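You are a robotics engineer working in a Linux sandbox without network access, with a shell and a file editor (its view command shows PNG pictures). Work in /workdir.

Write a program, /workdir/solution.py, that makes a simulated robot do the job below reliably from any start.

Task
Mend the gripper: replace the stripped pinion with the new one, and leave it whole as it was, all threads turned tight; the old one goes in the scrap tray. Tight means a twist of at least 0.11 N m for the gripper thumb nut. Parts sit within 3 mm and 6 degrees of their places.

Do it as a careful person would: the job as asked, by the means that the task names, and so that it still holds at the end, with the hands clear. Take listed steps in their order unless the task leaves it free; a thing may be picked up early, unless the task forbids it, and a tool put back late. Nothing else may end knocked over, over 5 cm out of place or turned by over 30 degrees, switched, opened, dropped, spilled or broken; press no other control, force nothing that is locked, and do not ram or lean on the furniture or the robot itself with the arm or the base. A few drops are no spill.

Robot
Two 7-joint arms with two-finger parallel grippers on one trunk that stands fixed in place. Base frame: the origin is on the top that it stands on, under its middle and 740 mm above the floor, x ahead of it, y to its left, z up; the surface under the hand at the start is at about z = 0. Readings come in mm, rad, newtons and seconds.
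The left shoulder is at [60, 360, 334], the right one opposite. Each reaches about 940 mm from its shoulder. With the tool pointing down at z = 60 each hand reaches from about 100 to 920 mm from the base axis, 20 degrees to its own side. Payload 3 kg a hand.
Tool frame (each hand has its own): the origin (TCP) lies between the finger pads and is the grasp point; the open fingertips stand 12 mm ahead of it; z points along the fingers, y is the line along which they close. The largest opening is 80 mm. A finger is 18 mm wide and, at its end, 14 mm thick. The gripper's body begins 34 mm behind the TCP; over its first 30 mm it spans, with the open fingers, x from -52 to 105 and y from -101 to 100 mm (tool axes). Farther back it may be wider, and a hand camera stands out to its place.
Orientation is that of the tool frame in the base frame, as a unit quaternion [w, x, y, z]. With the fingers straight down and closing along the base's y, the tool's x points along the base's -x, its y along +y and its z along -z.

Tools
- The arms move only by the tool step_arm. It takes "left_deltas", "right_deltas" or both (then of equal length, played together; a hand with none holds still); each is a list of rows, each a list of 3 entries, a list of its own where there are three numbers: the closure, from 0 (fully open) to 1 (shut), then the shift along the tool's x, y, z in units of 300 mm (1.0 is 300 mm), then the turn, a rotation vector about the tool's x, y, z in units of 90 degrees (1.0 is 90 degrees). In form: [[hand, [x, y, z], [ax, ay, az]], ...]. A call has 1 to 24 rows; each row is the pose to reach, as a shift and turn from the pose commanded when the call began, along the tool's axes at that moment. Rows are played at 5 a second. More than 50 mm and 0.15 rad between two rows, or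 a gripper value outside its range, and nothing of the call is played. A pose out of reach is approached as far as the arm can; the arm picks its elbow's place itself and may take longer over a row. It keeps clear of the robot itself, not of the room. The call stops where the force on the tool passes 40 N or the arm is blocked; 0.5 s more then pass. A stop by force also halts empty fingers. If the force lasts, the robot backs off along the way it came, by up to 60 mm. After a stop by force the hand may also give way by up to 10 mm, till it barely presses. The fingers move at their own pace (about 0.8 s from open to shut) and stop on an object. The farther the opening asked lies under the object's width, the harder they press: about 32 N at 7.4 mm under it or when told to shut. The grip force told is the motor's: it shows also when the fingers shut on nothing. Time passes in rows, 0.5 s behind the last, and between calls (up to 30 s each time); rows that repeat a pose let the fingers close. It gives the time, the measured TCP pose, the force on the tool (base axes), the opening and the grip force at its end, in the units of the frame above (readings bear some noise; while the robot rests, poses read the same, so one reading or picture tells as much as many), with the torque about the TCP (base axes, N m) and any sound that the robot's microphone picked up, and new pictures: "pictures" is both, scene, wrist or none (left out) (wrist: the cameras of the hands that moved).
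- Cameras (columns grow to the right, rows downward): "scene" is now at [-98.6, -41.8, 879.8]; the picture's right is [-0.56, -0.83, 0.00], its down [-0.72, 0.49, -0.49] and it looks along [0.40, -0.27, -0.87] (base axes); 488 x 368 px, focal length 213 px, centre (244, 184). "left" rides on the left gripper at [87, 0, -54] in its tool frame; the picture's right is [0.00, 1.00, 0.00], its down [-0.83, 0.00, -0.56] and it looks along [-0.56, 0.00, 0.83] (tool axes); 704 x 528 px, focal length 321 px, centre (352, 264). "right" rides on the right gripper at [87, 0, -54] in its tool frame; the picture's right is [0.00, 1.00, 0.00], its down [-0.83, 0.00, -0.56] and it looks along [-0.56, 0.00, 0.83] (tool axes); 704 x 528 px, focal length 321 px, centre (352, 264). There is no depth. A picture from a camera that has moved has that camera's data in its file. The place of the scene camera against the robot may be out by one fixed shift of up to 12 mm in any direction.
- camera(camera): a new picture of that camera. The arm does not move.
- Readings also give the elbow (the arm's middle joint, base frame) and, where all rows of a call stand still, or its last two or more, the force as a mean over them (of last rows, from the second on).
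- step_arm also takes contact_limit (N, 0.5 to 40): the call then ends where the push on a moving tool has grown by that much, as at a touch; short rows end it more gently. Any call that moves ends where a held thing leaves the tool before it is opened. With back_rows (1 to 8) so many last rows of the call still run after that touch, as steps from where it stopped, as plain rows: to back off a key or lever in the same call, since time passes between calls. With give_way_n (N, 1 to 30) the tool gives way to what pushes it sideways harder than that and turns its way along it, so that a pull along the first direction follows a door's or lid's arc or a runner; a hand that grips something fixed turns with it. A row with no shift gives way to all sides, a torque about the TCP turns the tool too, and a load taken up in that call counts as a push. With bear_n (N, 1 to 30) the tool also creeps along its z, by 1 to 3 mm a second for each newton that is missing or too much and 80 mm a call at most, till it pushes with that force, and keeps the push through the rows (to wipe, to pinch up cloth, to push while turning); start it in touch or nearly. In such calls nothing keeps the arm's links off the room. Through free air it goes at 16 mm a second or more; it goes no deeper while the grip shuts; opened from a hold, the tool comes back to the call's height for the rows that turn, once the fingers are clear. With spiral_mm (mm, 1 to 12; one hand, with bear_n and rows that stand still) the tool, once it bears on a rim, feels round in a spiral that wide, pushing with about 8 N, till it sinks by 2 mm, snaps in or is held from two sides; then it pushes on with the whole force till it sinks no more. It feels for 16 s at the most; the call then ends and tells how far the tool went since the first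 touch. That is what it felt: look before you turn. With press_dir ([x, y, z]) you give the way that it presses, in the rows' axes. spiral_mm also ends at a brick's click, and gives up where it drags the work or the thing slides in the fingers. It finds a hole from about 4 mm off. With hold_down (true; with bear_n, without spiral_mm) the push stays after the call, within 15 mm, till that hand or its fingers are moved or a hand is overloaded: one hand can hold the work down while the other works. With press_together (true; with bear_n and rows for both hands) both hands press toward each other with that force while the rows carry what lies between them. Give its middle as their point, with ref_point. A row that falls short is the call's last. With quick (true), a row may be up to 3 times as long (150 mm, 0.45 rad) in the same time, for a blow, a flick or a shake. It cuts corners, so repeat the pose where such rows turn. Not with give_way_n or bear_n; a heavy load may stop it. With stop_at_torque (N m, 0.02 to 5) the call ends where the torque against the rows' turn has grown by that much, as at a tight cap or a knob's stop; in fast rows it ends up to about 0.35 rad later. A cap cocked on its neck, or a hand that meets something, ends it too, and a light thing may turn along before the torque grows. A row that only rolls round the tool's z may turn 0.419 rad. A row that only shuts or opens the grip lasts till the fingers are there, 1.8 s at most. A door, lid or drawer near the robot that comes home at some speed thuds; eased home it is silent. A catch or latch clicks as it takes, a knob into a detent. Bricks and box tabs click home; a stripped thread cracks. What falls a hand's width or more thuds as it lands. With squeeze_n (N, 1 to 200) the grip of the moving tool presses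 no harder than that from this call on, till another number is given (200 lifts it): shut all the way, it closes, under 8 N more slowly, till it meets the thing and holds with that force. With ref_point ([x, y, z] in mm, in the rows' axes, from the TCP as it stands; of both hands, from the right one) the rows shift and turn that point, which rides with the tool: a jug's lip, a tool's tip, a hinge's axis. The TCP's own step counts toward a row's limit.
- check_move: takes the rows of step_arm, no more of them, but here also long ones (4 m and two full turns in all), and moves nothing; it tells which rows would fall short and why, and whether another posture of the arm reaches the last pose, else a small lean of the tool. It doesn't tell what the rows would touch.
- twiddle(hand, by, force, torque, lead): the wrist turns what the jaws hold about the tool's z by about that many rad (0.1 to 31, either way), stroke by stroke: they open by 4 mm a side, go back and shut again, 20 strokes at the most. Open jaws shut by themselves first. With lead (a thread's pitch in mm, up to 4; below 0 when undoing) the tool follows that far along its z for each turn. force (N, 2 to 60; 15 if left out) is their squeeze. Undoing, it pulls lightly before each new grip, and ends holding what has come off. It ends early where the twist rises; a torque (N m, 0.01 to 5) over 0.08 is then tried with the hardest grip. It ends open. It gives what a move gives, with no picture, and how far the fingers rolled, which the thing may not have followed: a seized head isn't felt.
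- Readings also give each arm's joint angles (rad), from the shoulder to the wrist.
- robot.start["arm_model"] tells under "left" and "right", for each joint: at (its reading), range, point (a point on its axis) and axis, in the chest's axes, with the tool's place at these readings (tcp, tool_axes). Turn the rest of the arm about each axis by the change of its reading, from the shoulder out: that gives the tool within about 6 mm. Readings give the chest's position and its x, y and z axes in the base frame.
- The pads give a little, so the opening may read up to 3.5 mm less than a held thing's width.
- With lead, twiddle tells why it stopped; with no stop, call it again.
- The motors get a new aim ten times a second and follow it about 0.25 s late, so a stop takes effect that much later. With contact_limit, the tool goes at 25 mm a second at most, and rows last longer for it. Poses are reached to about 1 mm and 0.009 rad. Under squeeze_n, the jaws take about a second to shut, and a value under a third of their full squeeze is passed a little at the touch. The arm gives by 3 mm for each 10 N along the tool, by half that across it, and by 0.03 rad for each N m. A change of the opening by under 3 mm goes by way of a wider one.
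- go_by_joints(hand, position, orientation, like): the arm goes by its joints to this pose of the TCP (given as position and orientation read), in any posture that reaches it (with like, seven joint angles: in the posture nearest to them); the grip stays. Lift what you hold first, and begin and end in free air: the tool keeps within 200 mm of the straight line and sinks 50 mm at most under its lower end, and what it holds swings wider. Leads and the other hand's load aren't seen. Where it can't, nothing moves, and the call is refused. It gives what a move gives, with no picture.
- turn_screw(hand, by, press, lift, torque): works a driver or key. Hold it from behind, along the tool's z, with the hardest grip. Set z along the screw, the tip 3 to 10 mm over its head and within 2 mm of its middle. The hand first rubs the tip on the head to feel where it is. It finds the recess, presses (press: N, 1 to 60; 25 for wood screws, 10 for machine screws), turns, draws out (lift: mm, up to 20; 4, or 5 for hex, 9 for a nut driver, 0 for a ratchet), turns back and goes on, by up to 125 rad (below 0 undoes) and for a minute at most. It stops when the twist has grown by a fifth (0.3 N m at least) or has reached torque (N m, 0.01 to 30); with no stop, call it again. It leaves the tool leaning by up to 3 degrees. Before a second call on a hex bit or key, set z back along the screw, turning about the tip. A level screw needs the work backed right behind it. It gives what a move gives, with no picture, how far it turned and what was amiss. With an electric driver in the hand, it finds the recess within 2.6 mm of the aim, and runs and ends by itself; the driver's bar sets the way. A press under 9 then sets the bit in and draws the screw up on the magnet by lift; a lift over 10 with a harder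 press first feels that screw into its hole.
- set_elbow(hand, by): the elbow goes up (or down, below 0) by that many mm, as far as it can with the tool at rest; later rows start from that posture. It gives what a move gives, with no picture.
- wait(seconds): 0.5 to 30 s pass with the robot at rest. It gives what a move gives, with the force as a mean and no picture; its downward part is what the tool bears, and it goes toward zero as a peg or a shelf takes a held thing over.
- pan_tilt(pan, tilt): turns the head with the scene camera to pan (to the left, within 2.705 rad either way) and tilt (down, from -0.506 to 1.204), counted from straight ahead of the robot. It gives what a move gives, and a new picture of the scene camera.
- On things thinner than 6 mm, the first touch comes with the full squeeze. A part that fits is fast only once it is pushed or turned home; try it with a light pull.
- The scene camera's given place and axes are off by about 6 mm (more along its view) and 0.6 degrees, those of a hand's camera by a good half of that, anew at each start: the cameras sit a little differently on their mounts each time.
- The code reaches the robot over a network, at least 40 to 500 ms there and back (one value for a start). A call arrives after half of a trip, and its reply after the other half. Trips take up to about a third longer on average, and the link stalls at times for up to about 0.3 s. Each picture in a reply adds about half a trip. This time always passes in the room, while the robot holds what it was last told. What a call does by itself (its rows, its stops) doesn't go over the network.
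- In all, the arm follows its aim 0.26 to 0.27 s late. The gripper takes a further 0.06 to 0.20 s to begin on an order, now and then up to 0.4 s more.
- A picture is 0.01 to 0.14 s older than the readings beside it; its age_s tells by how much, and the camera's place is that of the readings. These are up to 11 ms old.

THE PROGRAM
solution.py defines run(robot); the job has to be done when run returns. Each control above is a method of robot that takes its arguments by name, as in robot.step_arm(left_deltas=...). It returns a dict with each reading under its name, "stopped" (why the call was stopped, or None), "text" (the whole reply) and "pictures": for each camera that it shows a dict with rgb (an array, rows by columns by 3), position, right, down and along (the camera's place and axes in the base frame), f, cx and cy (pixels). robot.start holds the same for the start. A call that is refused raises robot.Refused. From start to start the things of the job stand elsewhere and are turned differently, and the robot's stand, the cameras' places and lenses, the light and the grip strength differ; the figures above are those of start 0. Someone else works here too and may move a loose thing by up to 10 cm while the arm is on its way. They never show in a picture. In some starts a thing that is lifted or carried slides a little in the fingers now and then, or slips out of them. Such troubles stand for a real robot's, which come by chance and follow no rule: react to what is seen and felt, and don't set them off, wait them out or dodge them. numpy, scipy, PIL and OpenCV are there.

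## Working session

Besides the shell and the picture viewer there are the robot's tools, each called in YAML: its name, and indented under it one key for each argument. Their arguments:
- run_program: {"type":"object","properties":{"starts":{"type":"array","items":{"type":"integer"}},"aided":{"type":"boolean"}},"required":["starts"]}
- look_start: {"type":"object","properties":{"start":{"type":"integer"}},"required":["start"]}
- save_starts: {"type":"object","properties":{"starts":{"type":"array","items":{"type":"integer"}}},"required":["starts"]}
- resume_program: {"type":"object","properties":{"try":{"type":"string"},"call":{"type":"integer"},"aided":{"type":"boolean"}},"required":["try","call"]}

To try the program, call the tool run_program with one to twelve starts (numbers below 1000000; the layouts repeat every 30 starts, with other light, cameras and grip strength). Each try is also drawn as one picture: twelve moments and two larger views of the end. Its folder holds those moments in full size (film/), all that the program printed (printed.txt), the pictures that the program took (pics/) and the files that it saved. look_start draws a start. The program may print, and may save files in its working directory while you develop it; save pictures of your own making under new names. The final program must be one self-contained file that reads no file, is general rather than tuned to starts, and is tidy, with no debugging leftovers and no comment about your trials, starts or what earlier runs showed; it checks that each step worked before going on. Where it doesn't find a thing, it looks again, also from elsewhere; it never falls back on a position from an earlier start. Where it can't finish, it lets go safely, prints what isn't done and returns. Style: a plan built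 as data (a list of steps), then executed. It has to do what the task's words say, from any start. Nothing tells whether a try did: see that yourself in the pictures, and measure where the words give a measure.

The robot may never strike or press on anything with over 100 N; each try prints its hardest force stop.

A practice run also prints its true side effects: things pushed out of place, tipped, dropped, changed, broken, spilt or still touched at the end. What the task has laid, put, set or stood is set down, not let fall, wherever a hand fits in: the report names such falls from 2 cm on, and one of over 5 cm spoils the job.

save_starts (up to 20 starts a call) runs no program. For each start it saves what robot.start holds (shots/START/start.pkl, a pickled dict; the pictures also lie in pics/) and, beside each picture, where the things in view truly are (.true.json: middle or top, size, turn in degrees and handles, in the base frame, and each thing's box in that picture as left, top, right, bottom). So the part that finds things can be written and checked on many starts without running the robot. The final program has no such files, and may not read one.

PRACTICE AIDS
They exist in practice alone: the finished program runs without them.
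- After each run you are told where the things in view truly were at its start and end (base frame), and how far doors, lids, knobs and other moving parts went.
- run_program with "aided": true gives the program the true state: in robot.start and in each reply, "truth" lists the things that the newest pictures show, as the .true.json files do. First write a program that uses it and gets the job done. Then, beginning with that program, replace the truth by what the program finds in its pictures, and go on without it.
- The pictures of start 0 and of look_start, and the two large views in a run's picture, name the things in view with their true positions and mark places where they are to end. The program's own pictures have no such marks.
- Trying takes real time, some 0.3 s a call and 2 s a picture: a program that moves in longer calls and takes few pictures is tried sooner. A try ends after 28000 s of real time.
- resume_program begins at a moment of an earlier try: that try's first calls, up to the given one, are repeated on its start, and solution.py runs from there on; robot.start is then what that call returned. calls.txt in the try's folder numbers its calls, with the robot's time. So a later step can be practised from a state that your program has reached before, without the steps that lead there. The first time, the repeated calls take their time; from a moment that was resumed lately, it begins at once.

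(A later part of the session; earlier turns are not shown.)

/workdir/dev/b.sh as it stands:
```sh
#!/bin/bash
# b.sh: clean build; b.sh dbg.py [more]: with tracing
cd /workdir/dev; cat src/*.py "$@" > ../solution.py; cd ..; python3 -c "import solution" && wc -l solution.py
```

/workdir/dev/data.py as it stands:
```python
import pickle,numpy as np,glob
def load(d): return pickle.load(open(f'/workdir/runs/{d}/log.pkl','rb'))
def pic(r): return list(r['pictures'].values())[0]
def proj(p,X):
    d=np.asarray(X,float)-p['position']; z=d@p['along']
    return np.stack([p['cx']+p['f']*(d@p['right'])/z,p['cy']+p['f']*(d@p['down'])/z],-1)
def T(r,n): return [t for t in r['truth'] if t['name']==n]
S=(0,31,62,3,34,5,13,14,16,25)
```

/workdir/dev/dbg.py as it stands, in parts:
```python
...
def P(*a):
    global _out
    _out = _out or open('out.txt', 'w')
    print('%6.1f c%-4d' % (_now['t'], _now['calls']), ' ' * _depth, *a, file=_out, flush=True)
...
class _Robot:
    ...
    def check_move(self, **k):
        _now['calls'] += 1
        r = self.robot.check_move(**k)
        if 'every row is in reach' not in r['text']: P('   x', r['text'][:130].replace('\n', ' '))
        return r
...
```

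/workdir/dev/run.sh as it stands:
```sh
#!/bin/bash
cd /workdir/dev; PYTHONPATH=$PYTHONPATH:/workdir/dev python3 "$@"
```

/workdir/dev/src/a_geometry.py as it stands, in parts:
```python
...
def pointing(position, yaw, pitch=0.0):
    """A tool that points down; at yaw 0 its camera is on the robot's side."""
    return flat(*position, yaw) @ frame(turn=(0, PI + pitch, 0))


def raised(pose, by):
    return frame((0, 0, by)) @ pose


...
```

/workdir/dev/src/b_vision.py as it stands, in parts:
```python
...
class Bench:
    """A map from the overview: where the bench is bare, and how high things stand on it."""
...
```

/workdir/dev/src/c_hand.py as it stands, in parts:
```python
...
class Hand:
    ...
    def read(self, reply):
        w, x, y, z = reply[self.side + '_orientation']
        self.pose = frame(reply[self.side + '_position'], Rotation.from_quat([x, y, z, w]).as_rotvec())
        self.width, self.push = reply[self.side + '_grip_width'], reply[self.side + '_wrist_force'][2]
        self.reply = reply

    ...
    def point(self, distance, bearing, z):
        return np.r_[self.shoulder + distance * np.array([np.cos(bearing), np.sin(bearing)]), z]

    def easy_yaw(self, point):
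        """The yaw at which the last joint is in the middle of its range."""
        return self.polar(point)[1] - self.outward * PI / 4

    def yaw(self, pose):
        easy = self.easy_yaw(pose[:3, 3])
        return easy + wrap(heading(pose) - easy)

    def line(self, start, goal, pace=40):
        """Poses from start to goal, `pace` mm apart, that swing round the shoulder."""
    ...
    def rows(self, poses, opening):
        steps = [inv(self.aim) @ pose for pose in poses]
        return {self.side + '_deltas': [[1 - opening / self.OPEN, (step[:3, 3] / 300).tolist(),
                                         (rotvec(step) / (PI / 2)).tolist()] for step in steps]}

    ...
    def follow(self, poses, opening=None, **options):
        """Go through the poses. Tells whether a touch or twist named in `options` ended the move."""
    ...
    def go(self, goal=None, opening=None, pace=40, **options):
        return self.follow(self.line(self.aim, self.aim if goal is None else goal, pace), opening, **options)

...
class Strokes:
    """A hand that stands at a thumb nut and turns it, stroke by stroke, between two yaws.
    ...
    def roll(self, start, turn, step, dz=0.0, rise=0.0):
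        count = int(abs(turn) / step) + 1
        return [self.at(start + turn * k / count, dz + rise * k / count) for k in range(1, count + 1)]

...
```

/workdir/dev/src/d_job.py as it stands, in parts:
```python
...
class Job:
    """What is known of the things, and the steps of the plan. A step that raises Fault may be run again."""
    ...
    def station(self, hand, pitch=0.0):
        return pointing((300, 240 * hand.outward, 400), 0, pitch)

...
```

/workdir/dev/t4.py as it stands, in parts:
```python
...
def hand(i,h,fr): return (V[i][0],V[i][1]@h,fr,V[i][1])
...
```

resume_program:
  try: "022_start47"
  call: 31
  aided: true

```text
start 47: the program ran to its end; ended at 98 s after 59 calls; force stops 0; side effects: none; picture: runs/024_start47/film.png
truly, at the start (base frame, mm): gripper housing middle [211.0, -191.0, 33.0], turned -95.0 degrees; gripper jaw middle [202.0, -204.0, 65.0], turned -95.0 degrees; gripper jaw middle [220.0, -178.0, 65.0], turned 85.0 degrees; pinion middle [321.0, -89.0, 12.0], turned -143.0 degrees; bearing bridge middle [211.0, -191.0, 51.0], turned -95.0 degrees; grip scrap tray top [294.0, -393.0, 4.0], turned -112.0 degrees; scrap tray middle [294.0, -393.0, 12.0], turned -112.0 degrees; gripper leaflet middle [521.0, -269.0, 133.0], turned -86.0 degrees
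truly, at the end (base frame, mm): gripper housing middle [211.0, -192.0, 33.0], turned -95.0 degrees; gripper jaw middle [202.0, -204.0, 65.0], turned -95.0 degrees; gripper jaw middle [220.0, -179.0, 65.0], turned 85.0 degrees; pinion middle [321.0, -89.0, 12.0], turned -143.0 degrees; bearing bridge middle [211.0, -192.0, 51.0], turned -95.0 degrees; gripper thumb nut middle [171.0, -188.0, 63.0], turned 56.0 degrees; gripper thumb nut middle [251.0, -195.0, 63.0], turned -95.0 degrees; stripped pinion middle [211.0, -192.0, 48.0], turned -95.0 degrees; grip scrap tray top [294.0, -393.0, 4.0], turned -112.0 degrees; scrap tray middle [294.0, -393.0, 12.0], turned -112.0 degrees; pinion board middle [271.0, 128.0, 7.0], turned -108.0 degrees; gripper leaflet middle [521.0, -269.0, 133.0], turned -86.0 degrees
Could not take off the first thumb nut: a pose was out of reach
```

```bash
cd /workdir; cat runs/024_start47/out.txt | cut -c8-500 | sed 's/   */ /g' | head -32
```

```text
c31 STEP take off the first thumb nut
c31 remove first thumb nut
c31 unscrew first thumb nut
c32 x left hand would fall short: row 5 (row 5: the arm would meet the robot's body; short by 28.0 mm and 0.0 rad; another posture of th
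c33 x left hand would fall short: row 5 (row 5: the arm would meet the robot's body; short by 28.0 mm and 0.0 rad; no clear posture reac
c36 track gripper housing . -> True q0.63 #1 (211.2 -190.6 0.0 y85.1 t0) err[ 0.2 0.4 -0. ] y0 T0 jaws[-14.1, 13.3]
c36 check_seat first thumb nut . -> -6.25 q1.00 #1 err[0.4 0.8 5.9] y0 T0
c53 span -3.0..0.2 top 71.0 z 72.6
c54 . 1 d2.5 top71.0 [-0.5 -0.6 -0.2] yaw -1.59 F [0.0, 0.8, -0.5] w 30.6 0.0 [1.15, 0.478, 0.208] 
c55 . 4 d2.5 top71.0 [-0.4 -0.4 -0.3] yaw -1.59 F [-2.3, -1.4, 3.8] w 23.0 25.0 [1.148, 0.478, 0.208] 
c56 . 1 d3.5 top71.0 [-0.4 -0.4 -0.3] yaw -1.58 F [-0.3, 2.9, 7.6] w 23.0 25.4 [1.148, 0.478, 0.208] 
c57 . 1 d4.5 top71.0 [-0.4 -0.4 -0.3] yaw -1.58 F [-1.0, 3.6, 9.5] w 23.0 25.5 [1.148, 0.478, 0.208] 
c58 . 1 d5.5 top71.0 [-0.4 -0.5 -0.3] yaw -1.58 F [-1.5, 4.7, 12.6] w 23.0 24.6 [1.15, 0.478, 0.208] 
c59 . 1 d6.2 top71.0 [-0.3 -0.8 -0.3] yaw -1.58 F [-1.7, 5.1, 14.3] w 23.0 25.2 [1.15, 0.478, 0.208] 
c60 . 1 d6.6 top71.0 [-0.3 -0.8 -0.3] yaw -1.58 F [-1.0, 5.2, 14.7] w 23.0 24.9 [1.15, 0.478, 0.208] 
c61 . 6 d6.6 top71.0 [-0.4 -1. -0.6] yaw -1.13 F [-1.9, 2.1, 13.7] w 23.0 25.0 [1.236, 0.473, 0.126] 
c62 . 1 d6.6 top71.1 [-0.7 0.4 -0.8] yaw -1.13 F [-0.7, -1.8, -0.1] w 23.0 25.6 [1.236, 0.471, 0.127] 
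c63 . 1 d6.6 top71.1 [-0.7 0.3 0.4] yaw -1.13 F [0.1, 0.1, -0.8] w 31.5 0.0 [1.234, 0.468, 0.127] 
c64 track gripper housing . -> True q0.53 #2 (211.1 -189.9 0.0 y84.4 t0) err[ 0.1 0.1 -0. ] y0 T0 jaws[-14.0, 12.8]
c65 . 5 d6.6 top71.1 [-0.3 0.2 -0.1] yaw -2.92 F [0.5, -1.1, 0.5] w 31.5 0.1 [0.892, 0.522, 0.452] 
c66 . 4 d6.6 top71.1 [-0. -0.5 -0.2] yaw -2.91 F [-1.1, 6.2, 15.3] w 22.8 26.5 [0.894, 0.524, 0.45] 
c67 ! {} [171.1, -187.7, 72.6] yaw -0.71 F [-2.1, 4.6, 14.2] w 22.8
c67 . 8 d6.6 top71.1 [-0.5 -1.2 -0.3] yaw -0.71 F [-2.1, 4.6, 14.2] w 22.8 26.5 [1.344, 0.468, 0.024] time_s: 79.9 left_position: [171.1, -187.7, 72.6] left_orientation: [0.002, 0.348, 0.938, -0.001] left_wrist_force: [-2.1, 4.6, 14.2] left_ft_torque: [0.01, 0.01, 0.05] left_grip_width: 22.8 left_grip_force: 26.5 left_joint angles: [1.344, 0.468, 0.024, 2.182, -0.028, 0.489, 0.681] left_elbow: [107.6, 149.0, 582.2] left hand out
c67 FAULT take off the first thumb nut a pose was out of reach
c67 recover 
c70 STEP take off the first thumb nut
c70 remove first thumb nut
c70 unscrew first thumb nut
c73 track gripper housing . -> True q0.63 #3 (211.6 -191.6 0.0 y84.8 t0) err[ 0.6 0.4 -0. ] y-0 T0 jaws[-13.2, 13.3]
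c73 check_seat first thumb nut . -> -5.83 q0.99 #3 err[0.8 0.1 5.9] y0 T0
c90 span -3.0..0.2 top 71.2 z 73.3
```

```bash
cd /workdir; grep -A48 "STEP put in the new" runs/022_start33/out.txt | head -50 | cut -c45-150 | sed 's/row [0-9, ]*(//' | awk 'NR%3==0'; grep -n "FAULT\|STEP" runs/022_start33/out.txt | cut -c1-120 | head -20; echo; grep -A26 "STEP screw on the second" runs/022_start41/out.txt | head -28 | cut -c1-180;  grep -B3 -A8 "put_down" runs/022_start41/out.txt | sed -n 14,28p | cut -c1-160
```

```text
l short: row 12: the arm would meet the other arm; short by 19.0 mm and 0.122 rad;
l short: row 13: the arm would meet the other arm; short by 22.0 mm and 0.14 rad; anot
l short: row 13: the arm would meet the other arm; short by 10.0 mm and 0.052 rad; no 
l short: row 14: the arm would meet the other arm; short by 5.0 mm and 0.017 rad; no clear
l short: row 3: the arm would meet the other arm; short b
l short: row 3: the arm would meet the other arm; short b
l short: row 3: the arm would meet the other arm; short b
l short: row 3: the arm would meet the other arm; short b
l short: row 3: the arm would meet the other arm; short b
l short: row 3: the arm would meet the other arm; short b
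l short: row 3: the arm would meet the other arm; short b
l short: row 3: the arm would meet the other arm; short b
l short: row 3: the arm would meet the other arm; short b
l short: row 3: the arm would meet the other arm; short b
l short: row 2: the arm would meet the other arm; shor
3:  14.4 c10    STEP note how the gripper stands
10:  49.1 c31    STEP take off the first thumb nut
18:  94.0 c71    FAULT take off the first thumb nut stopped in row 8 (right hand): the force on the tool passed its limi
20:  97.1 c74    STEP take off the first thumb nut
36: 256.5 c181   STEP take off the second thumb nut
45: 319.6 c238   FAULT take off the second thumb nut stopped in row 4 (right hand): the force on the tool passed its lim
47: 322.9 c241   STEP take off the second thumb nut
63: 474.0 c343   STEP take off the bearing bridge
68: 485.4 c353   FAULT take off the bearing bridge the fingers met something on their way down
70: 488.1 c356   STEP take off the bearing bridge
84: 516.4 c381   STEP put the stripped pinion in the scrap tray
95: 553.4 c408   STEP line up the jaws
111: 636.6 c478   STEP put in the new pinion
172: 643.6 c537   FAULT put in the new pinion there is no way to look there
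174: 649.5 c538   STEP put in the new pinion
235: 652.8 c597   FAULT put in the new pinion there is no way to look there
237: 658.7 c598   STEP put in the new pinion
298: 662.0 c657   FAULT put in the new pinion there is no way to look there
300: 667.8 c658   STEP put in the new pinion
361: 671.1 c717   FAULT put in the new pinion there is no way to look there

 766.2 c556   STEP screw on the second thumb nut
 766.2 c556   run_down second thumb nut
 766.2 c556    install second thumb nut
 766.2 c556     fetch second thumb nut
 766.2 c556      pick_up second thumb nut
 770.7 c559       track second thumb nut . -> False q0.00 #46 (339.1 -13.0 0.0 y-89.8 t0) err[-77.9  35.   -0. ] y0 T0 
 770.7 c559       find second thumb nut
 784.9 c571        examine second thumb nut -> True q0.99 #50 (417.5 -48.6 0.0 y-3.1 t0) err[ 0.5 -0.6 -0. ] y0 T0
 809.6 c576      calibrate 
 812.7 c579       track gripper housing . -> True q0.72 #51 (319.1 -170.4 0.0 y38.9 t0) err[ 3.1 -0.4  0. ] y-0 T0 jaws[-14.5, 9.9]
 826.1 c591       -> None right q0.67 #55 [ 1.8 -0.9 -1.2] [ 0.1 -0.1 -0.1] err[ 1.  -0.4  0. ] y-0 T0
 826.1 c591      pick_up second thumb nut
 852.3 c596      pick_up second thumb nut
 874.6 c601      pick_up second thumb nut
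 898.6 c606      pick_up second thumb nut
 922.8 c611   FAULT screw on the second thumb nut the second thumb nut cannot be picked up
 922.8 c611   recover 
 923.5 c612   STEP screw on the second thumb nut
 923.5 c612   run_down second thumb nut
 923.5 c612    install second thumb nut
 947.5 c617     fetch second thumb nut
 947.5 c617      pick_up second thumb nut
 969.9 c622      pick_up second thumb nut
 992.3 c627      pick_up second thumb nut
1014.8 c632      pick_up second thumb nut
1037.2 c637      pick_up second thumb nut
1059.7 c642   FAULT screw on the second thumb nut the second thumb nut cannot be picked up
1059.7 c642   recover 
 372.7 c256      Fz -0.06 z 82.6
 372.7 c256     is_free  -> True 
 375.1 c258     lift second thumb nut (348.5 -192.5 64.6 y-61.3 t0) -> None w22.3 f37 hold[-0.  0. 18.] tool(348.0 -194.0 135.0 y-61.5 t0)
 375.1 c258    put_down 
 375.9 c259     check_hold . -> None q0.79 #19 hold[ 0.2  0.  19.1] err[ 0.2 -1.3 -0.9] y0 T0
 382.9 c263        ! {'contact_limit': 2.5} row 6 (left hand): the force on the tool changed by [338.8, -13.5, 19.9] yaw -1.57 F [0.0, 1.0, 0.5] w 22.3
 385.3 c265     let_go  -> None 
 386.0 c266     track second thumb nut . -> True q1.00 #20 (339.1 -13.0 0.0 y-89.8 t0) err[ 0.1  0.  -0. ] y0 T0 
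 386.0 c266   STEP take off the bearing bridge
 386.0 c266   remove bearing bridge
 386.0 c266    take_out bearing bridge
 389.2 c269     track gripper housing . -> True q0.67 #21 (315.5 -168.1 0.0 y53.8 t0) err[ 0.5 -1.1  0. ] y1 T0 jaws[-12.5, 14.3]
 391.6 c272     track gripper housing . -> True q0.65 #22 (315.4 -167.8 0.0 y54.0 t0) err[ 0.4 -0.8 -0. ] y1 T0 jaws[-12.7, 14.1]
 401.8 c280     lift bearing bridge (315.4 -167.8 47.0 y144.0 t0) -> None w26.8 f30 hold[27.2  0.  15.6] tool(336.9 -183.8 135.0 y-36.0 t0)
 401.8 c280    put_down 
```

```bash
cd /workdir; grep -A24 "STEP screw on the second" runs/022_start49/out.txt | grep -v "   x " | head -34 | cut -c1-180; echo; grep -A30 "STEP put the stripped" runs/022_start57/out.txt | head -44 | cut -c1-180; grep -B8 -A3 "met something" runs/022_start33/out.txt | cut -c1-180
```

```text
 939.6 c706   STEP screw on the second thumb nut
 939.6 c706   run_down second thumb nut
 939.6 c706    install second thumb nut
 939.6 c706     fetch second thumb nut
 939.6 c706      pick_up second thumb nut
 949.4 c726       track second thumb nut . -> True q1.00 #53 (386.7 194.8 0.0 y-22.6 t0) err[ 0.7  0.8 -0. ] y0 T0 
 959.9 c736       lift second thumb nut (386.7 194.8 0.0 y-22.6 t0) -> None w23.0 f24 hold[ 3.1  0.  15.6] tool(379.2 184.1 64.1 y52.0 t14)
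 959.9 c736      put_down 
 960.7 c737       check_hold . -> None q0.59 #54 hold[ 3.1  0.  15.1] err[0.4 1.  0.4] y0 T0
--
 965.5 c742   STEP screw on the second thumb nut
 965.5 c742   run_down second thumb nut
 965.5 c742    install second thumb nut
 965.5 c742     fetch second thumb nut
 965.5 c742      pick_up second thumb nut
 969.1 c744          ! {}  [385.7, 195.1, 66.1] yaw -0.13 F [-0.7, 0.4, 0.3] w 34.9 heard: thud
 970.0 c745       track second thumb nut . -> True q1.00 #58 (379.5 186.0 0.0 y-22.6 t0) err[ 0.5  1.  -0. ] y0 T0 
 972.3 c748       track second thumb nut . -> True q1.00 #59 (379.9 186.4 0.0 y-22.6 t0) err[ 0.9  1.4 -0. ] y0 T0 
 984.2 c759       lift second thumb nut (379.9 186.4 0.0 y-22.6 t0) -> None w22.6 f28 hold[ 0.2  0.  16.4] tool(380.7 186.5 66.0 y-7.8 t0)
 984.2 c759     put_in second thumb nut
 988.4 c762      track gripper housing . -> True q0.69 #60 (236.3 45.6 0.0 y81.2 t0) err[ 0.3  0.6 -0. ] y-1 T0 jaws[-9.9, 7.6]
 988.4 c762      check_hold . -> None q0.80 #60 hold[ 0.   0.  16.1] err[ 0.1  1.  -0. ] y0 T0
 994.8 c767         ! {'contact_limit': 3} row 7 (right hand): the force on the tool changed b [276.3, 37.6, 76.7] yaw 0.89 F [-0.4, -1.0, 1.0] w 22.6
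 997.4 c769      let_go  -> None 
 999.5 c772    track gripper housing . -> True q0.68 #61 (237.0 44.6 0.0 y80.5 t0) err[ 1.   1.6 -0. ] y-0 T0 jaws[-10.1, 7.6]
 999.5 c772    check_seat second thumb nut . -> -0.36 q1.00 #61 err[ 0.4  1.  -0.1] y0 T0
1008.7 c787    span -0.5..2.7 top 76.6 z 78.9
1117.0 c848       ! {} row 4 (right hand): the force on the tool passed it [276.6, 38.0, 72.0] yaw 2.64 F [0.3, -0.4, 0.0] w 22.7
1117.0 c848   FAULT screw on the second thumb nut stopped in row 4 (right hand): the force on the tool passed its limit at 40 N (the readings are from after the stop); the commande
1117.0 c848   recover 
1119.7 c851   STEP screw on the second thumb nut
1119.7 c851   run_down second thumb nut
1119.7 c851    install second thumb nut
1121.9 c854    track gripper housing . -> True q0.69 #62 (237.7 52.8 0.0 y71.7 t0) err[ 0.7  1.8 -0. ] y-0 T0 jaws[-9.8, 7.9]

 414.3 c282   STEP put the stripped pinion in the scrap tray
 414.3 c282   scrap stripped pinion
 414.3 c282    take_out stripped pinion
 418.7 c285     track gripper housing . -> True q0.69 #22 (359.3 -154.6 0.0 y63.4 t0) err[ 0.3  0.4 -0. ] y0 T0 jaws[-14.4, 12.5]
 434.9 c299     lift stripped pinion (359.3 -154.6 36.0 y63.4 t0) -> None w14.9 f26 hold[ 0.   0.  26.6] tool(360.0 -155.3 135.0 y-86.6 t0)
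 440.6 c302    track scrap tray . -> True q0.59 #23 (344.4 -412.3 0.0 y103.8 t0) err[ 0.4 -2.3  0. ] y-0 T0 
 445.3 c304       ! {'contact_limit': 2.5}  [339.1, -392.1, 32.1] yaw -1.34 F [0.2, 0.7, -0.1] w 14.9
 445.3 c304   FAULT put the stripped pinion in the scrap tray a pose was out of reach
 445.3 c304   recover 
 448.0 c306    put_down 
 448.8 c307     check_hold . -> None q0.63 #24 hold[-0.2 -0.  26. ] err[-0.2  0.1  0.6] y-0 T1
 458.3 c311        ! {'contact_limit': 2.5} row 6 (left hand): the force on the tool changed by [369.0, 15.1, 26.6] yaw -1.84 F [0.7, 0.4, 0.4] w 14.9
 460.8 c313     let_go  -> None 
 461.6 c314     track stripped pinion . -> True q0.58 #25 (368.4 14.1 0.0 y44.9 t0) err[-0.6 -0.9  0.1] y-0 T0 
 461.6 c314   STEP put the stripped pinion in the scrap tray
 461.6 c314   scrap stripped pinion
 461.6 c314    pick_up stripped pinion
 464.2 c317     track stripped pinion . -> True q0.56 #26 (368.3 14.2 0.0 y45.1 t0) err[-0.7 -0.8  0. ] y0 T0 
 478.6 c331     lift stripped pinion (368.3 14.2 0.0 y45.1 t0) -> None w14.8 f27 hold[-0.9  0.  26.6] tool(368.1 15.1 76.1 y-105.1 t0)
 484.7 c334    track scrap tray . -> True q0.57 #27 (344.5 -411.8 0.0 y103.9 t0) err[ 0.5 -1.8  0. ] y-0 T0 
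 488.8 c336       ! {'contact_limit': 2.5}  [340.2, -391.8, 38.1] yaw -1.85 F [0.2, 0.1, -0.4] w 14.8
 488.8 c336   FAULT put the stripped pinion in the scrap tray a pose was out of reach
 488.8 c336   recover 
 488.8 c337       x left hand would fall short: row 6 (row 6: the arm would meet the other arm; short by 12.0 mm and 0.0 rad; no clear posture reaches
 488.8 c338       x left hand would fall short: row 2, 3, 4, 5, 6, 7 (row 2: the arm is stretched; short by 14.0 mm and 0.035 rad; no clear posture re
 488.8 c339       x left hand would fall short: row 1, 2, 3, 4, 5, 6, 7 (row 1: the arm is stretched; short by 7.0 mm and 0.017 rad; no clear posture 
 488.8 c340       x left hand would fall short: row 6 (row 6: the arm would meet the other arm; short by 14.0 mm and 0.035 rad; no clear posture reach
 488.8 c341       x left hand would fall short: row 6 (row 6: the arm would meet the other arm; short by 14.0 mm and 0.035 rad; no clear posture reach
 491.6 c343    put_down 
 492.4 c344     check_hold . -> None q0.38 #28 hold[-0.6  0.  26. ] err[ 0.1  0.1 -0.1] y1 T11
 502.3 c348        ! {'contact_limit': 2.5} row 6 (left hand): the force on the tool changed by [370.2, 15.4, 26.7] yaw -1.83 F [-0.2, -0.5, 0.8] w 14.8
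 504.8 c350     let_go  -> None 
 505.6 c351     track stripped pinion . -> True q0.57 #29 (369.8 14.7 0.0 y45.2 t0) err[-0.2 -0.3  0. ] y0 T0 
 505.6 c351   STEP put the stripped pinion in the scrap tray
 505.6 c351   scrap stripped pinion
 505.6 c351    pick_up stripped pinion
 508.3 c354     track stripped pinion . -> True q0.59 #30 (369.6 14.4 0.0 y45.1 t0) err[-0.4 -0.6  0. ] y0 T0 
 522.6 c368     lift stripped pinion (369.6 14.4 0.0 y45.1 t0) -> None w15.0 f26 hold[ 0.5  0.  25.6] tool(369.6 13.7 76.4 y-105.1 t0)
 522.6 c369       x left hand would fall short: row 23 (row 23: the arm is stretched; short by 10.0 mm and 0.0 rad; no clear posture reaches the last 
 522.6 c370       x left hand would fall short: row 23 (row 23: the arm is stretched; short by 20.0 mm and 0.0 rad; no clear posture reaches the last 
 522.6 c371       x left hand would fall short: row 23 (row 23: the arm is stretched; short by 20.0 mm and 0.0 rad; no clear posture reaches the last 
 522.6 c372       x left hand would fall short: row 23 (row 23: the arm is stretched; short by 10.0 mm and 0.0 rad; no clear posture reaches the last 
 522.6 c373       x left hand would fall short: row 23 (row 23: the arm is stretched; short by 11.0 mm and 0.0 rad; no clear posture reaches the last 
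 530.0 c376    track scrap tray . -> True q0.41 #31 (341.8 -412.8 0.0 y103.1 t0) err[-2.2 -2.8  0. ] y-1 T0 
 470.8 c340        ! {'contact_limit': 2.5} row 6 (right hand): the force on the tool changed b [159.6, 60.2, 18.8] yaw 0.39 F [-0.7, 0.5, 0.6] w 23.2
 473.2 c342     let_go  -> None 
 474.0 c343     track second thumb nut . -> True q0.99 #23 (158.8 60.6 0.0 y22.5 t0) err[-0.2  0.6 -0.1] y0 T0 
 474.0 c343   STEP take off the bearing bridge
 474.0 c343   remove bearing bridge
 474.0 c343    take_out bearing bridge
 477.4 c346     track gripper housing . -> True q0.65 #24 (309.8 59.2 0.0 y140.5 t0) err[-1.2  0.2 -0. ] y-1 T0 jaws[-11.7, 8.1]
 485.4 c353        ! {'contact_limit': 5} row 9 (right hand): the force on the tool changed b [327.7, 80.8, 65.2] yaw 0.88 F [-0.4, 0.6, 1.5] w 38.0
 485.4 c353   FAULT take off the bearing bridge the fingers met something on their way down
 485.4 c353   recover 
 488.1 c356   STEP take off the bearing bridge
 488.1 c356   remove bearing bridge
```

```bash
cd /workdir/dev; cat > x4.py <<'EOF'

def run(robot):
    np.set_printoptions(precision=2, suppress=True, linewidth=220)
    job = Job(robot); left, right = job.hands
    for h in job.hands: print(h.side, h.pose[:3, 3], robot.start[h.side + '_joint angles'], robot.start[h.side + '_elbow'])
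    def reach_map(hand, z):
        for x in (450, 350, 250, 150):
            row = ''
            for y in (-100, 0, 100, 200, 300):
                p = np.array([x, -y * hand.outward, z])
                s = ''
                for dy in (-1.5, 0, 1.5):
                    g = pointing(p, hand.easy_yaw(p) + dy)
                    path = hand.line(hand.aim, raised(g, 150)) + [g]
                    t = robot.check_move(**hand.rows(path[::-int(np.ceil(len(path) / 24))][::-1], 80))['text']
                    s += '+' if 'every row is in' in t else 'o' if 'other arm' in t else 'b' if 'body' in t else 's' if 'stretch' in t else '?'
                row += s + ' '
            print('   ', x, row)
    print('as is'); reach_map(right, 60)
    right.go(job.station(right)); print('station', right.reply['right_joint angles']); reach_map(right, 60)
    for bearing, dist, z in ((1.75, 580, 430), (1.57, 750, 430)):
        left.go(pointing(left.point(dist, bearing, z), bearing))
        print(bearing, dist, left.reply['left_joint angles'], left.reply['left_elbow']); reach_map(right, 60)
EOF
./b.sh x4.py; cat > /tmp/t15.py <<'EOF'
from tools import *
with open('/workdir/runs/022_start41/states.pkl','rb') as f: b=pickle.load(f)
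B=Bench.__new__(Bench); B.__dict__.update(b)
for x in range(400,520,10): print(x,B.heights[(x-100)//5,(750-120)//5:(750+40)//5:2].astype(int))
EOF
./run.sh /tmp/t15.py; grep -c . /workdir/runs/022_start41/out.txt
```

```text
1329 solution.py
400 [0 0 0 0 0 0 0 0 0 0 0 0 0 0 0 0]
410 [0 0 0 0 0 0 0 0 0 0 0 0 0 0 0 0]
420 [0 0 0 0 0 0 0 0 0 0 0 0 0 0 0 0]
430 [0 0 0 0 0 0 0 0 0 0 0 0 0 0 0 0]
440 [0 0 0 0 0 0 0 0 0 0 0 0 0 0 0 0]
450 [0 0 0 0 0 0 0 0 0 0 0 0 0 0 0 0]
460 [19 19 19 19 19 19 19 19 19 19 19  9  0  0  0  0]
470 [38 38 38 38 38 38 38 38 38 38 38 28  9  0  0  0]
480 [57 57 57 57 57 57 57 57 57 57 57 47 28  0  0  0]
490 [76 76 76 76 76 76 76 76 76 76 76 66 47  9  0  0]
500 [95 95 95 95 95 95 95 95 95 95 95 85 66 28  0  0]
510 [114 114 114 114 114 114 114 114 114 114 114 104  85  47   9   0]
198
```

resume_program:
  try: "022_start33"
  call: 478
  aided: true

```text
start 33: the program crashed; ended at 666 s after 183 calls; force stops 2, the hardest at 40 N; side effects: none; picture: runs/025_start33/film.png
truly, at the start (base frame, mm): gripper housing middle [317.0, 46.0, 33.0], turned -77.0 degrees; gripper jaw middle [312.0, 31.0, 65.0], turned -77.0 degrees; gripper jaw middle [322.0, 61.0, 65.0], turned 103.0 degrees; pinion middle [313.0, 392.0, 12.0], turned 135.0 degrees; bearing bridge middle [317.0, 46.0, 51.0], turned -77.0 degrees; gripper thumb nut middle [278.0, 37.0, 63.0], turned -77.0 degrees; grip scrap tray top [389.0, -225.0, 4.0], turned -95.0 degrees; gripper leaflet middle [591.0, 64.0, 133.0], turned -83.0 degrees; scrap tray middle [389.0, -225.0, 12.0], turned -95.0 degrees; pinion board middle [370.0, 282.0, 7.0], turned -94.0 degrees
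truly, at the end (base frame, mm): gripper housing middle [310.0, 64.0, 33.0], turned -76.0 degrees; gripper jaw middle [305.0, 48.0, 65.0], turned -76.0 degrees; gripper jaw middle [313.0, 77.0, 65.0], turned 101.0 degrees; pinion middle [313.0, 392.0, 12.0], turned 135.0 degrees; bearing bridge middle [159.0, -122.0, 4.0], turned 23.0 degrees; gripper thumb nut middle [310.0, -118.0, 8.0], turned 142.0 degrees; gripper thumb nut middle [159.0, 60.0, 8.0], turned -136.0 degrees; stripped pinion middle [389.0, -225.0, 16.0], turned -47.0 degrees; grip scrap tray top [389.0, -225.0, 4.0], turned -95.0 degrees; scrap tray middle [389.0, -225.0, 12.0], turned -95.0 degrees
left [-294.6  965.6  430.5] [-1.58, 0.653, -0.866, 1.077, 0.483, 1.6, -0.213] [-2.1, 595.6, 555.0]
right [308.9  65.9 135.5] [-1.342, -0.248, 2.414, 2.414, 0.309, 0.565, -2.267] [83.8, -215.4, 626.5]
as is
    450 ?++ +++ +++ +++ +++ 
    350 +++ +++ +++ +++ +++ 
    250 +++ +++ +++ +++ ooo 
    150 +++ +++ +++ b+b ooo 
station [-2.007, 1.103, 2.676, 2.66, -0.414, 1.536, 0.927]
    450 +++ +++ ++b ++b ++? 
    350 +++ ++? ++b ++b ++b 
    250 ++? ++? ++? ++b o+b 
    150 bb? ++? ++? b+b ooo 
1.75 580 [-0.923, 0.079, -0.86, 1.754, 0.063, 1.337, -0.045] [56.9, 459.5, 645.0]
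    450 +++ +++ ++b ++b ++? 
    350 +++ ++? ++b ++b ++b 
    250 ++? ++? ++? ++b +ob 
    150 bb? ++? ++? oob ooo 
Traceback (most recent call last):
  File "solution.py", line 1328, in run
    left.go(pointing(left.point(dist, bearing, z), bearing))
    ~~~~~~~^^^^^^^^^^^^^^^^^^^^^^^^^^^^^^^^^^^^^^^^^^^^^^^^^
  File "solution.py", line 447, in go
    return self.follow(self.line(self.aim, self.aim if goal is None else goal, pace), opening, **options)
           ~~~~~~~~~~~^^^^^^^^^^^^^^^^^^^^^^^^^^^^^^^^^^^^^^^^^^^^^^^^^^^^^^^^^^^^^^^^^^^^^^^^^^^^^^^^^^^
  File "solution.py", line 443, in follow
    raise Fault(stop or 'a pose was out of reach')
<run_path>.Fault: a pose was out of reach
```

```bash
cd /workdir/dev; cat > x5.py <<'EOF'

def _J(r, side): return '%s elbow%s t%.1f' % (np.round(r[side + '_joint angles'], 2).tolist(), r[side + '_elbow'], r['time_s'])
_n = [0]
_stk = Strokes.stroke
def _stk2(self, *a, **k):
    r = _stk(self, *a, **k); h = self.hand; R = h.robot.robot; _n[0] += 1
    if _n[0] % 4 == 0:
        h.follow(self.roll(h.yaw(h.aim), (self.low + self.high) / 2 - h.yaw(h.aim), 0.4))
        P('mid', _J(h.reply, h.side), h.pose[:3, 3])
        if _n[0] <= 8:
            h.read(R.set_elbow(hand=h.side, by=60)); P('  set_elbow', _J(h.reply, h.side), h.pose[:3, 3], h.reply['text'][-200:].replace('\n', ' | '))
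        else:
            up = raised(h.aim, 62); h.go(up)
            q = list(h.reply[h.side + '_joint angles']); like = [q[0] + q[2], abs(q[1]), 0, q[3], 0, q[5], q[6]]
            x, y, z, w = Rotation.from_matrix(up[:3, :3]).as_quat()
            h.read(R.go_by_joints(hand=h.side, position=up[:3, 3].tolist(), orientation=[w, x, y, z], like=like))
            P('  by_joints', _J(h.reply, h.side), h.pose[:3, 3], h.reply['text'][-300:].replace('\n', ' | '))
            raise SystemExit
    return r
Strokes.stroke = _stk2
_run2 = run
def run(robot):
    try: _run2(robot)
    except SystemExit: pass
_RESUME=('022_start49',31,1)
EOF
./b.sh dbg.py x5.py; python3 - <<'EOF'
import pickle
d=pickle.load(open('/workdir/shots/0/start.pkl','rb'))
m=d['arm_model']['left']
print(m if not isinstance(m,dict) else {k:(v if k!='joints' else [(j['range'],j['axis'],j['point']) for j in v]) for k,v in m.items()})
EOF
```

```text
1478 solution.py
{'at': [0.70267, 0.4845, 0.03037, 1.4399, -0.01501, 1.21754, 0.73478], 'range': [[-2.86234, 2.86234], [-1.72788, 1.72788], [-2.86234, 2.86234], [0.10472, 3.03687], [-2.86234, 2.86234], [-0.57596, 3.12414], [-3.64774, 2.07694]], 'point': [[60.0, 360.0, 0.0], [60.0, 360.0, 0.0], [172.3, 264.9, 279.7], [226.4, 215.8, 241.3], [515.7, -43.9, 185.8], [515.7, -43.9, 185.8], [581.0, -103.0, 78.8]], 'axis': [[0.0, 0.0, -1.0], [0.6462, 0.7631, 0.0], [-0.3554, 0.301, -0.8849], [0.6665, 0.7454, -0.0142], [-0.6961, 0.6291, 0.3459], [0.6705, 0.742, 0.0], [0.0, 0.0, 1.0]], 'slides': [False, False, False, False, False, False, False], 'tcp': [581.0, -103.0, -21.2], 'tool_axes': [[-1.0, 0.0, 0.0], [0.0, 1.0, 0.0], [0.0, 0.0, -1.0]]}
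```

resume_program:
  try: "022_start49"
  call: 31
  aided: true

```text
start 49: the program ran to its end; ended at 187 s after 98 calls; force stops 0; side effects: none; picture: runs/026_start49/film.png
truly, at the start (base frame, mm): gripper housing middle [228.0, 35.0, 33.0], turned -92.0 degrees; gripper jaw middle [220.0, 22.0, 65.0], turned -92.0 degrees; gripper jaw middle [236.0, 48.0, 65.0], turned 88.0 degrees; pinion middle [380.0, 92.0, 12.0], turned 136.0 degrees; bearing bridge middle [228.0, 35.0, 51.0], turned -92.0 degrees; gripper thumb nut middle [188.0, 36.0, 63.0], turned -92.0 degrees; gripper thumb nut middle [268.0, 34.0, 63.0], turned -92.0 degrees; grip scrap tray top [251.0, -155.0, 4.0], turned -102.0 degrees; gripper leaflet middle [556.0, 144.0, 133.0], turned -95.0 degrees; pinion board middle [293.0, 325.0, 7.0], turned -118.0 degrees
truly, at the end (base frame, mm): gripper housing middle [228.0, 43.0, 33.0], turned -85.0 degrees; gripper jaw middle [221.0, 30.0, 65.0], turned -85.0 degrees; gripper jaw middle [234.0, 57.0, 65.0], turned 94.0 degrees; bearing bridge middle [228.0, 43.0, 51.0], turned -85.0 degrees; gripper thumb nut middle [188.0, 39.0, 68.0], turned 87.0 degrees; gripper thumb nut middle [268.0, 46.0, 63.0], turned -85.0 degrees; stripped pinion middle [228.0, 43.0, 48.0], turned -86.0 degrees; scrap tray middle [251.0, -155.0, 12.0], turned -102.0 degrees; pinion board middle [293.0, 325.0, 7.0], turned -118.0 degrees; gripper leaflet middle [556.0, 144.0, 133.0], turned -95.0 degrees
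```

```bash
cd /workdir; cat $(ls -d runs/*_start49 | tail -1)/out.txt | grep -v "   x " | cut -c1-520 | sed 's/   */ /g' | tail -12
```

```text
 0.0 c31 remove first thumb nut
 0.0 c31 unscrew first thumb nut
 48.3 c34 track gripper housing . -> True q0.62 #1 (228.4 35.4 0.0 y87.8 t0) err[ 0.4 0.4 -0. ] y-0 T0 jaws[-13.7, 12.9]
 48.3 c34 check_seat first thumb nut . -> -6.98 q0.71 #1 err[0.5 0.9 5.9] y0 T0
 61.3 c53 span 1.2..4.4 top 71.0 z 73.0
 73.6 c63 track gripper housing . -> True q0.46 #2 (228.1 35.5 0.0 y86.8 t0) err[ 1.1 0.5 -0. ] y-0 T0 jaws[-14.9, 13.0]
 104.6 c80 mid [0.49, 0.27, 0.67, 2.64, -0.52, 0.33, -1.2] elbow[164.4, -247.3, 622.4] t104.6 [187.8 36.8 75. ]
 104.6 c80 set_elbow [0.92, 0.21, 0.29, 2.66, -0.21, 0.29, -1.43] elbow[123.6, -231.5, 630.1] t106.0 [187.1 36.9 74.9] 630.1] | right hand out of reach, approached as far as the arm can: row 1 | chest position: [0.0, 0.3, 333.9] | chest axes: [[1.0, 0.0, 0.0], [0.0, 1.0, 0.0], [0.0, 0.0, 1.0]] | head pan, tilt: [0.087, 1.157]
 145.3 c104 mid [0.68, 0.23, 0.5, 2.65, -0.36, 0.31, -1.31] elbow[144.9, -243.2, 628.1] t145.3 [187.8 36.8 76.2]
 145.3 c104 set_elbow [0.68, 0.23, 0.51, 2.65, -0.37, 0.31, -1.32] elbow[144.9, -243.2, 628.1] t146.3 [187.8 36.9 76.2] 628.1] | right hand out of reach, approached as far as the arm can: row 1 | chest position: [0.0, 0.3, 333.9] | chest axes: [[1.0, 0.0, 0.0], [0.0, 1.0, 0.0], [0.0, 0.0, 1.0]] | head pan, tilt: [0.087, 1.157]
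 183.7 c125 mid [0.48, 0.25, 0.68, 2.64, -0.49, 0.34, -1.23] elbow[161.6, -246.3, 624.2] t183.7 [187.9 37.1 78.9]
 184.7 c126 by_joints [0.66, -0.01, 0.6, 2.67, 0.02, 0.48, -1.6] elbow[83.0, -287.1, 653.1] t186.9 [188.1 37.2 141.3] : [0.0, -0.01, 0.03] | right_grip_width: 30.8 | right_grip_force: 0.0 | right_joint angles: [0.665, -0.012, 0.597, 2.672, 0.016, 0.48, -1.595] | right_elbow: [83.0, -287.1, 653.1] | chest position: [0.0, 0.3, 333.9] | chest axes: [[1.0, 0.0, 0.0], [0.0, 1.0, 0.0], [0.0, 0.0, 1.0]] | head pan, tilt: [0.087, 1.157]
```

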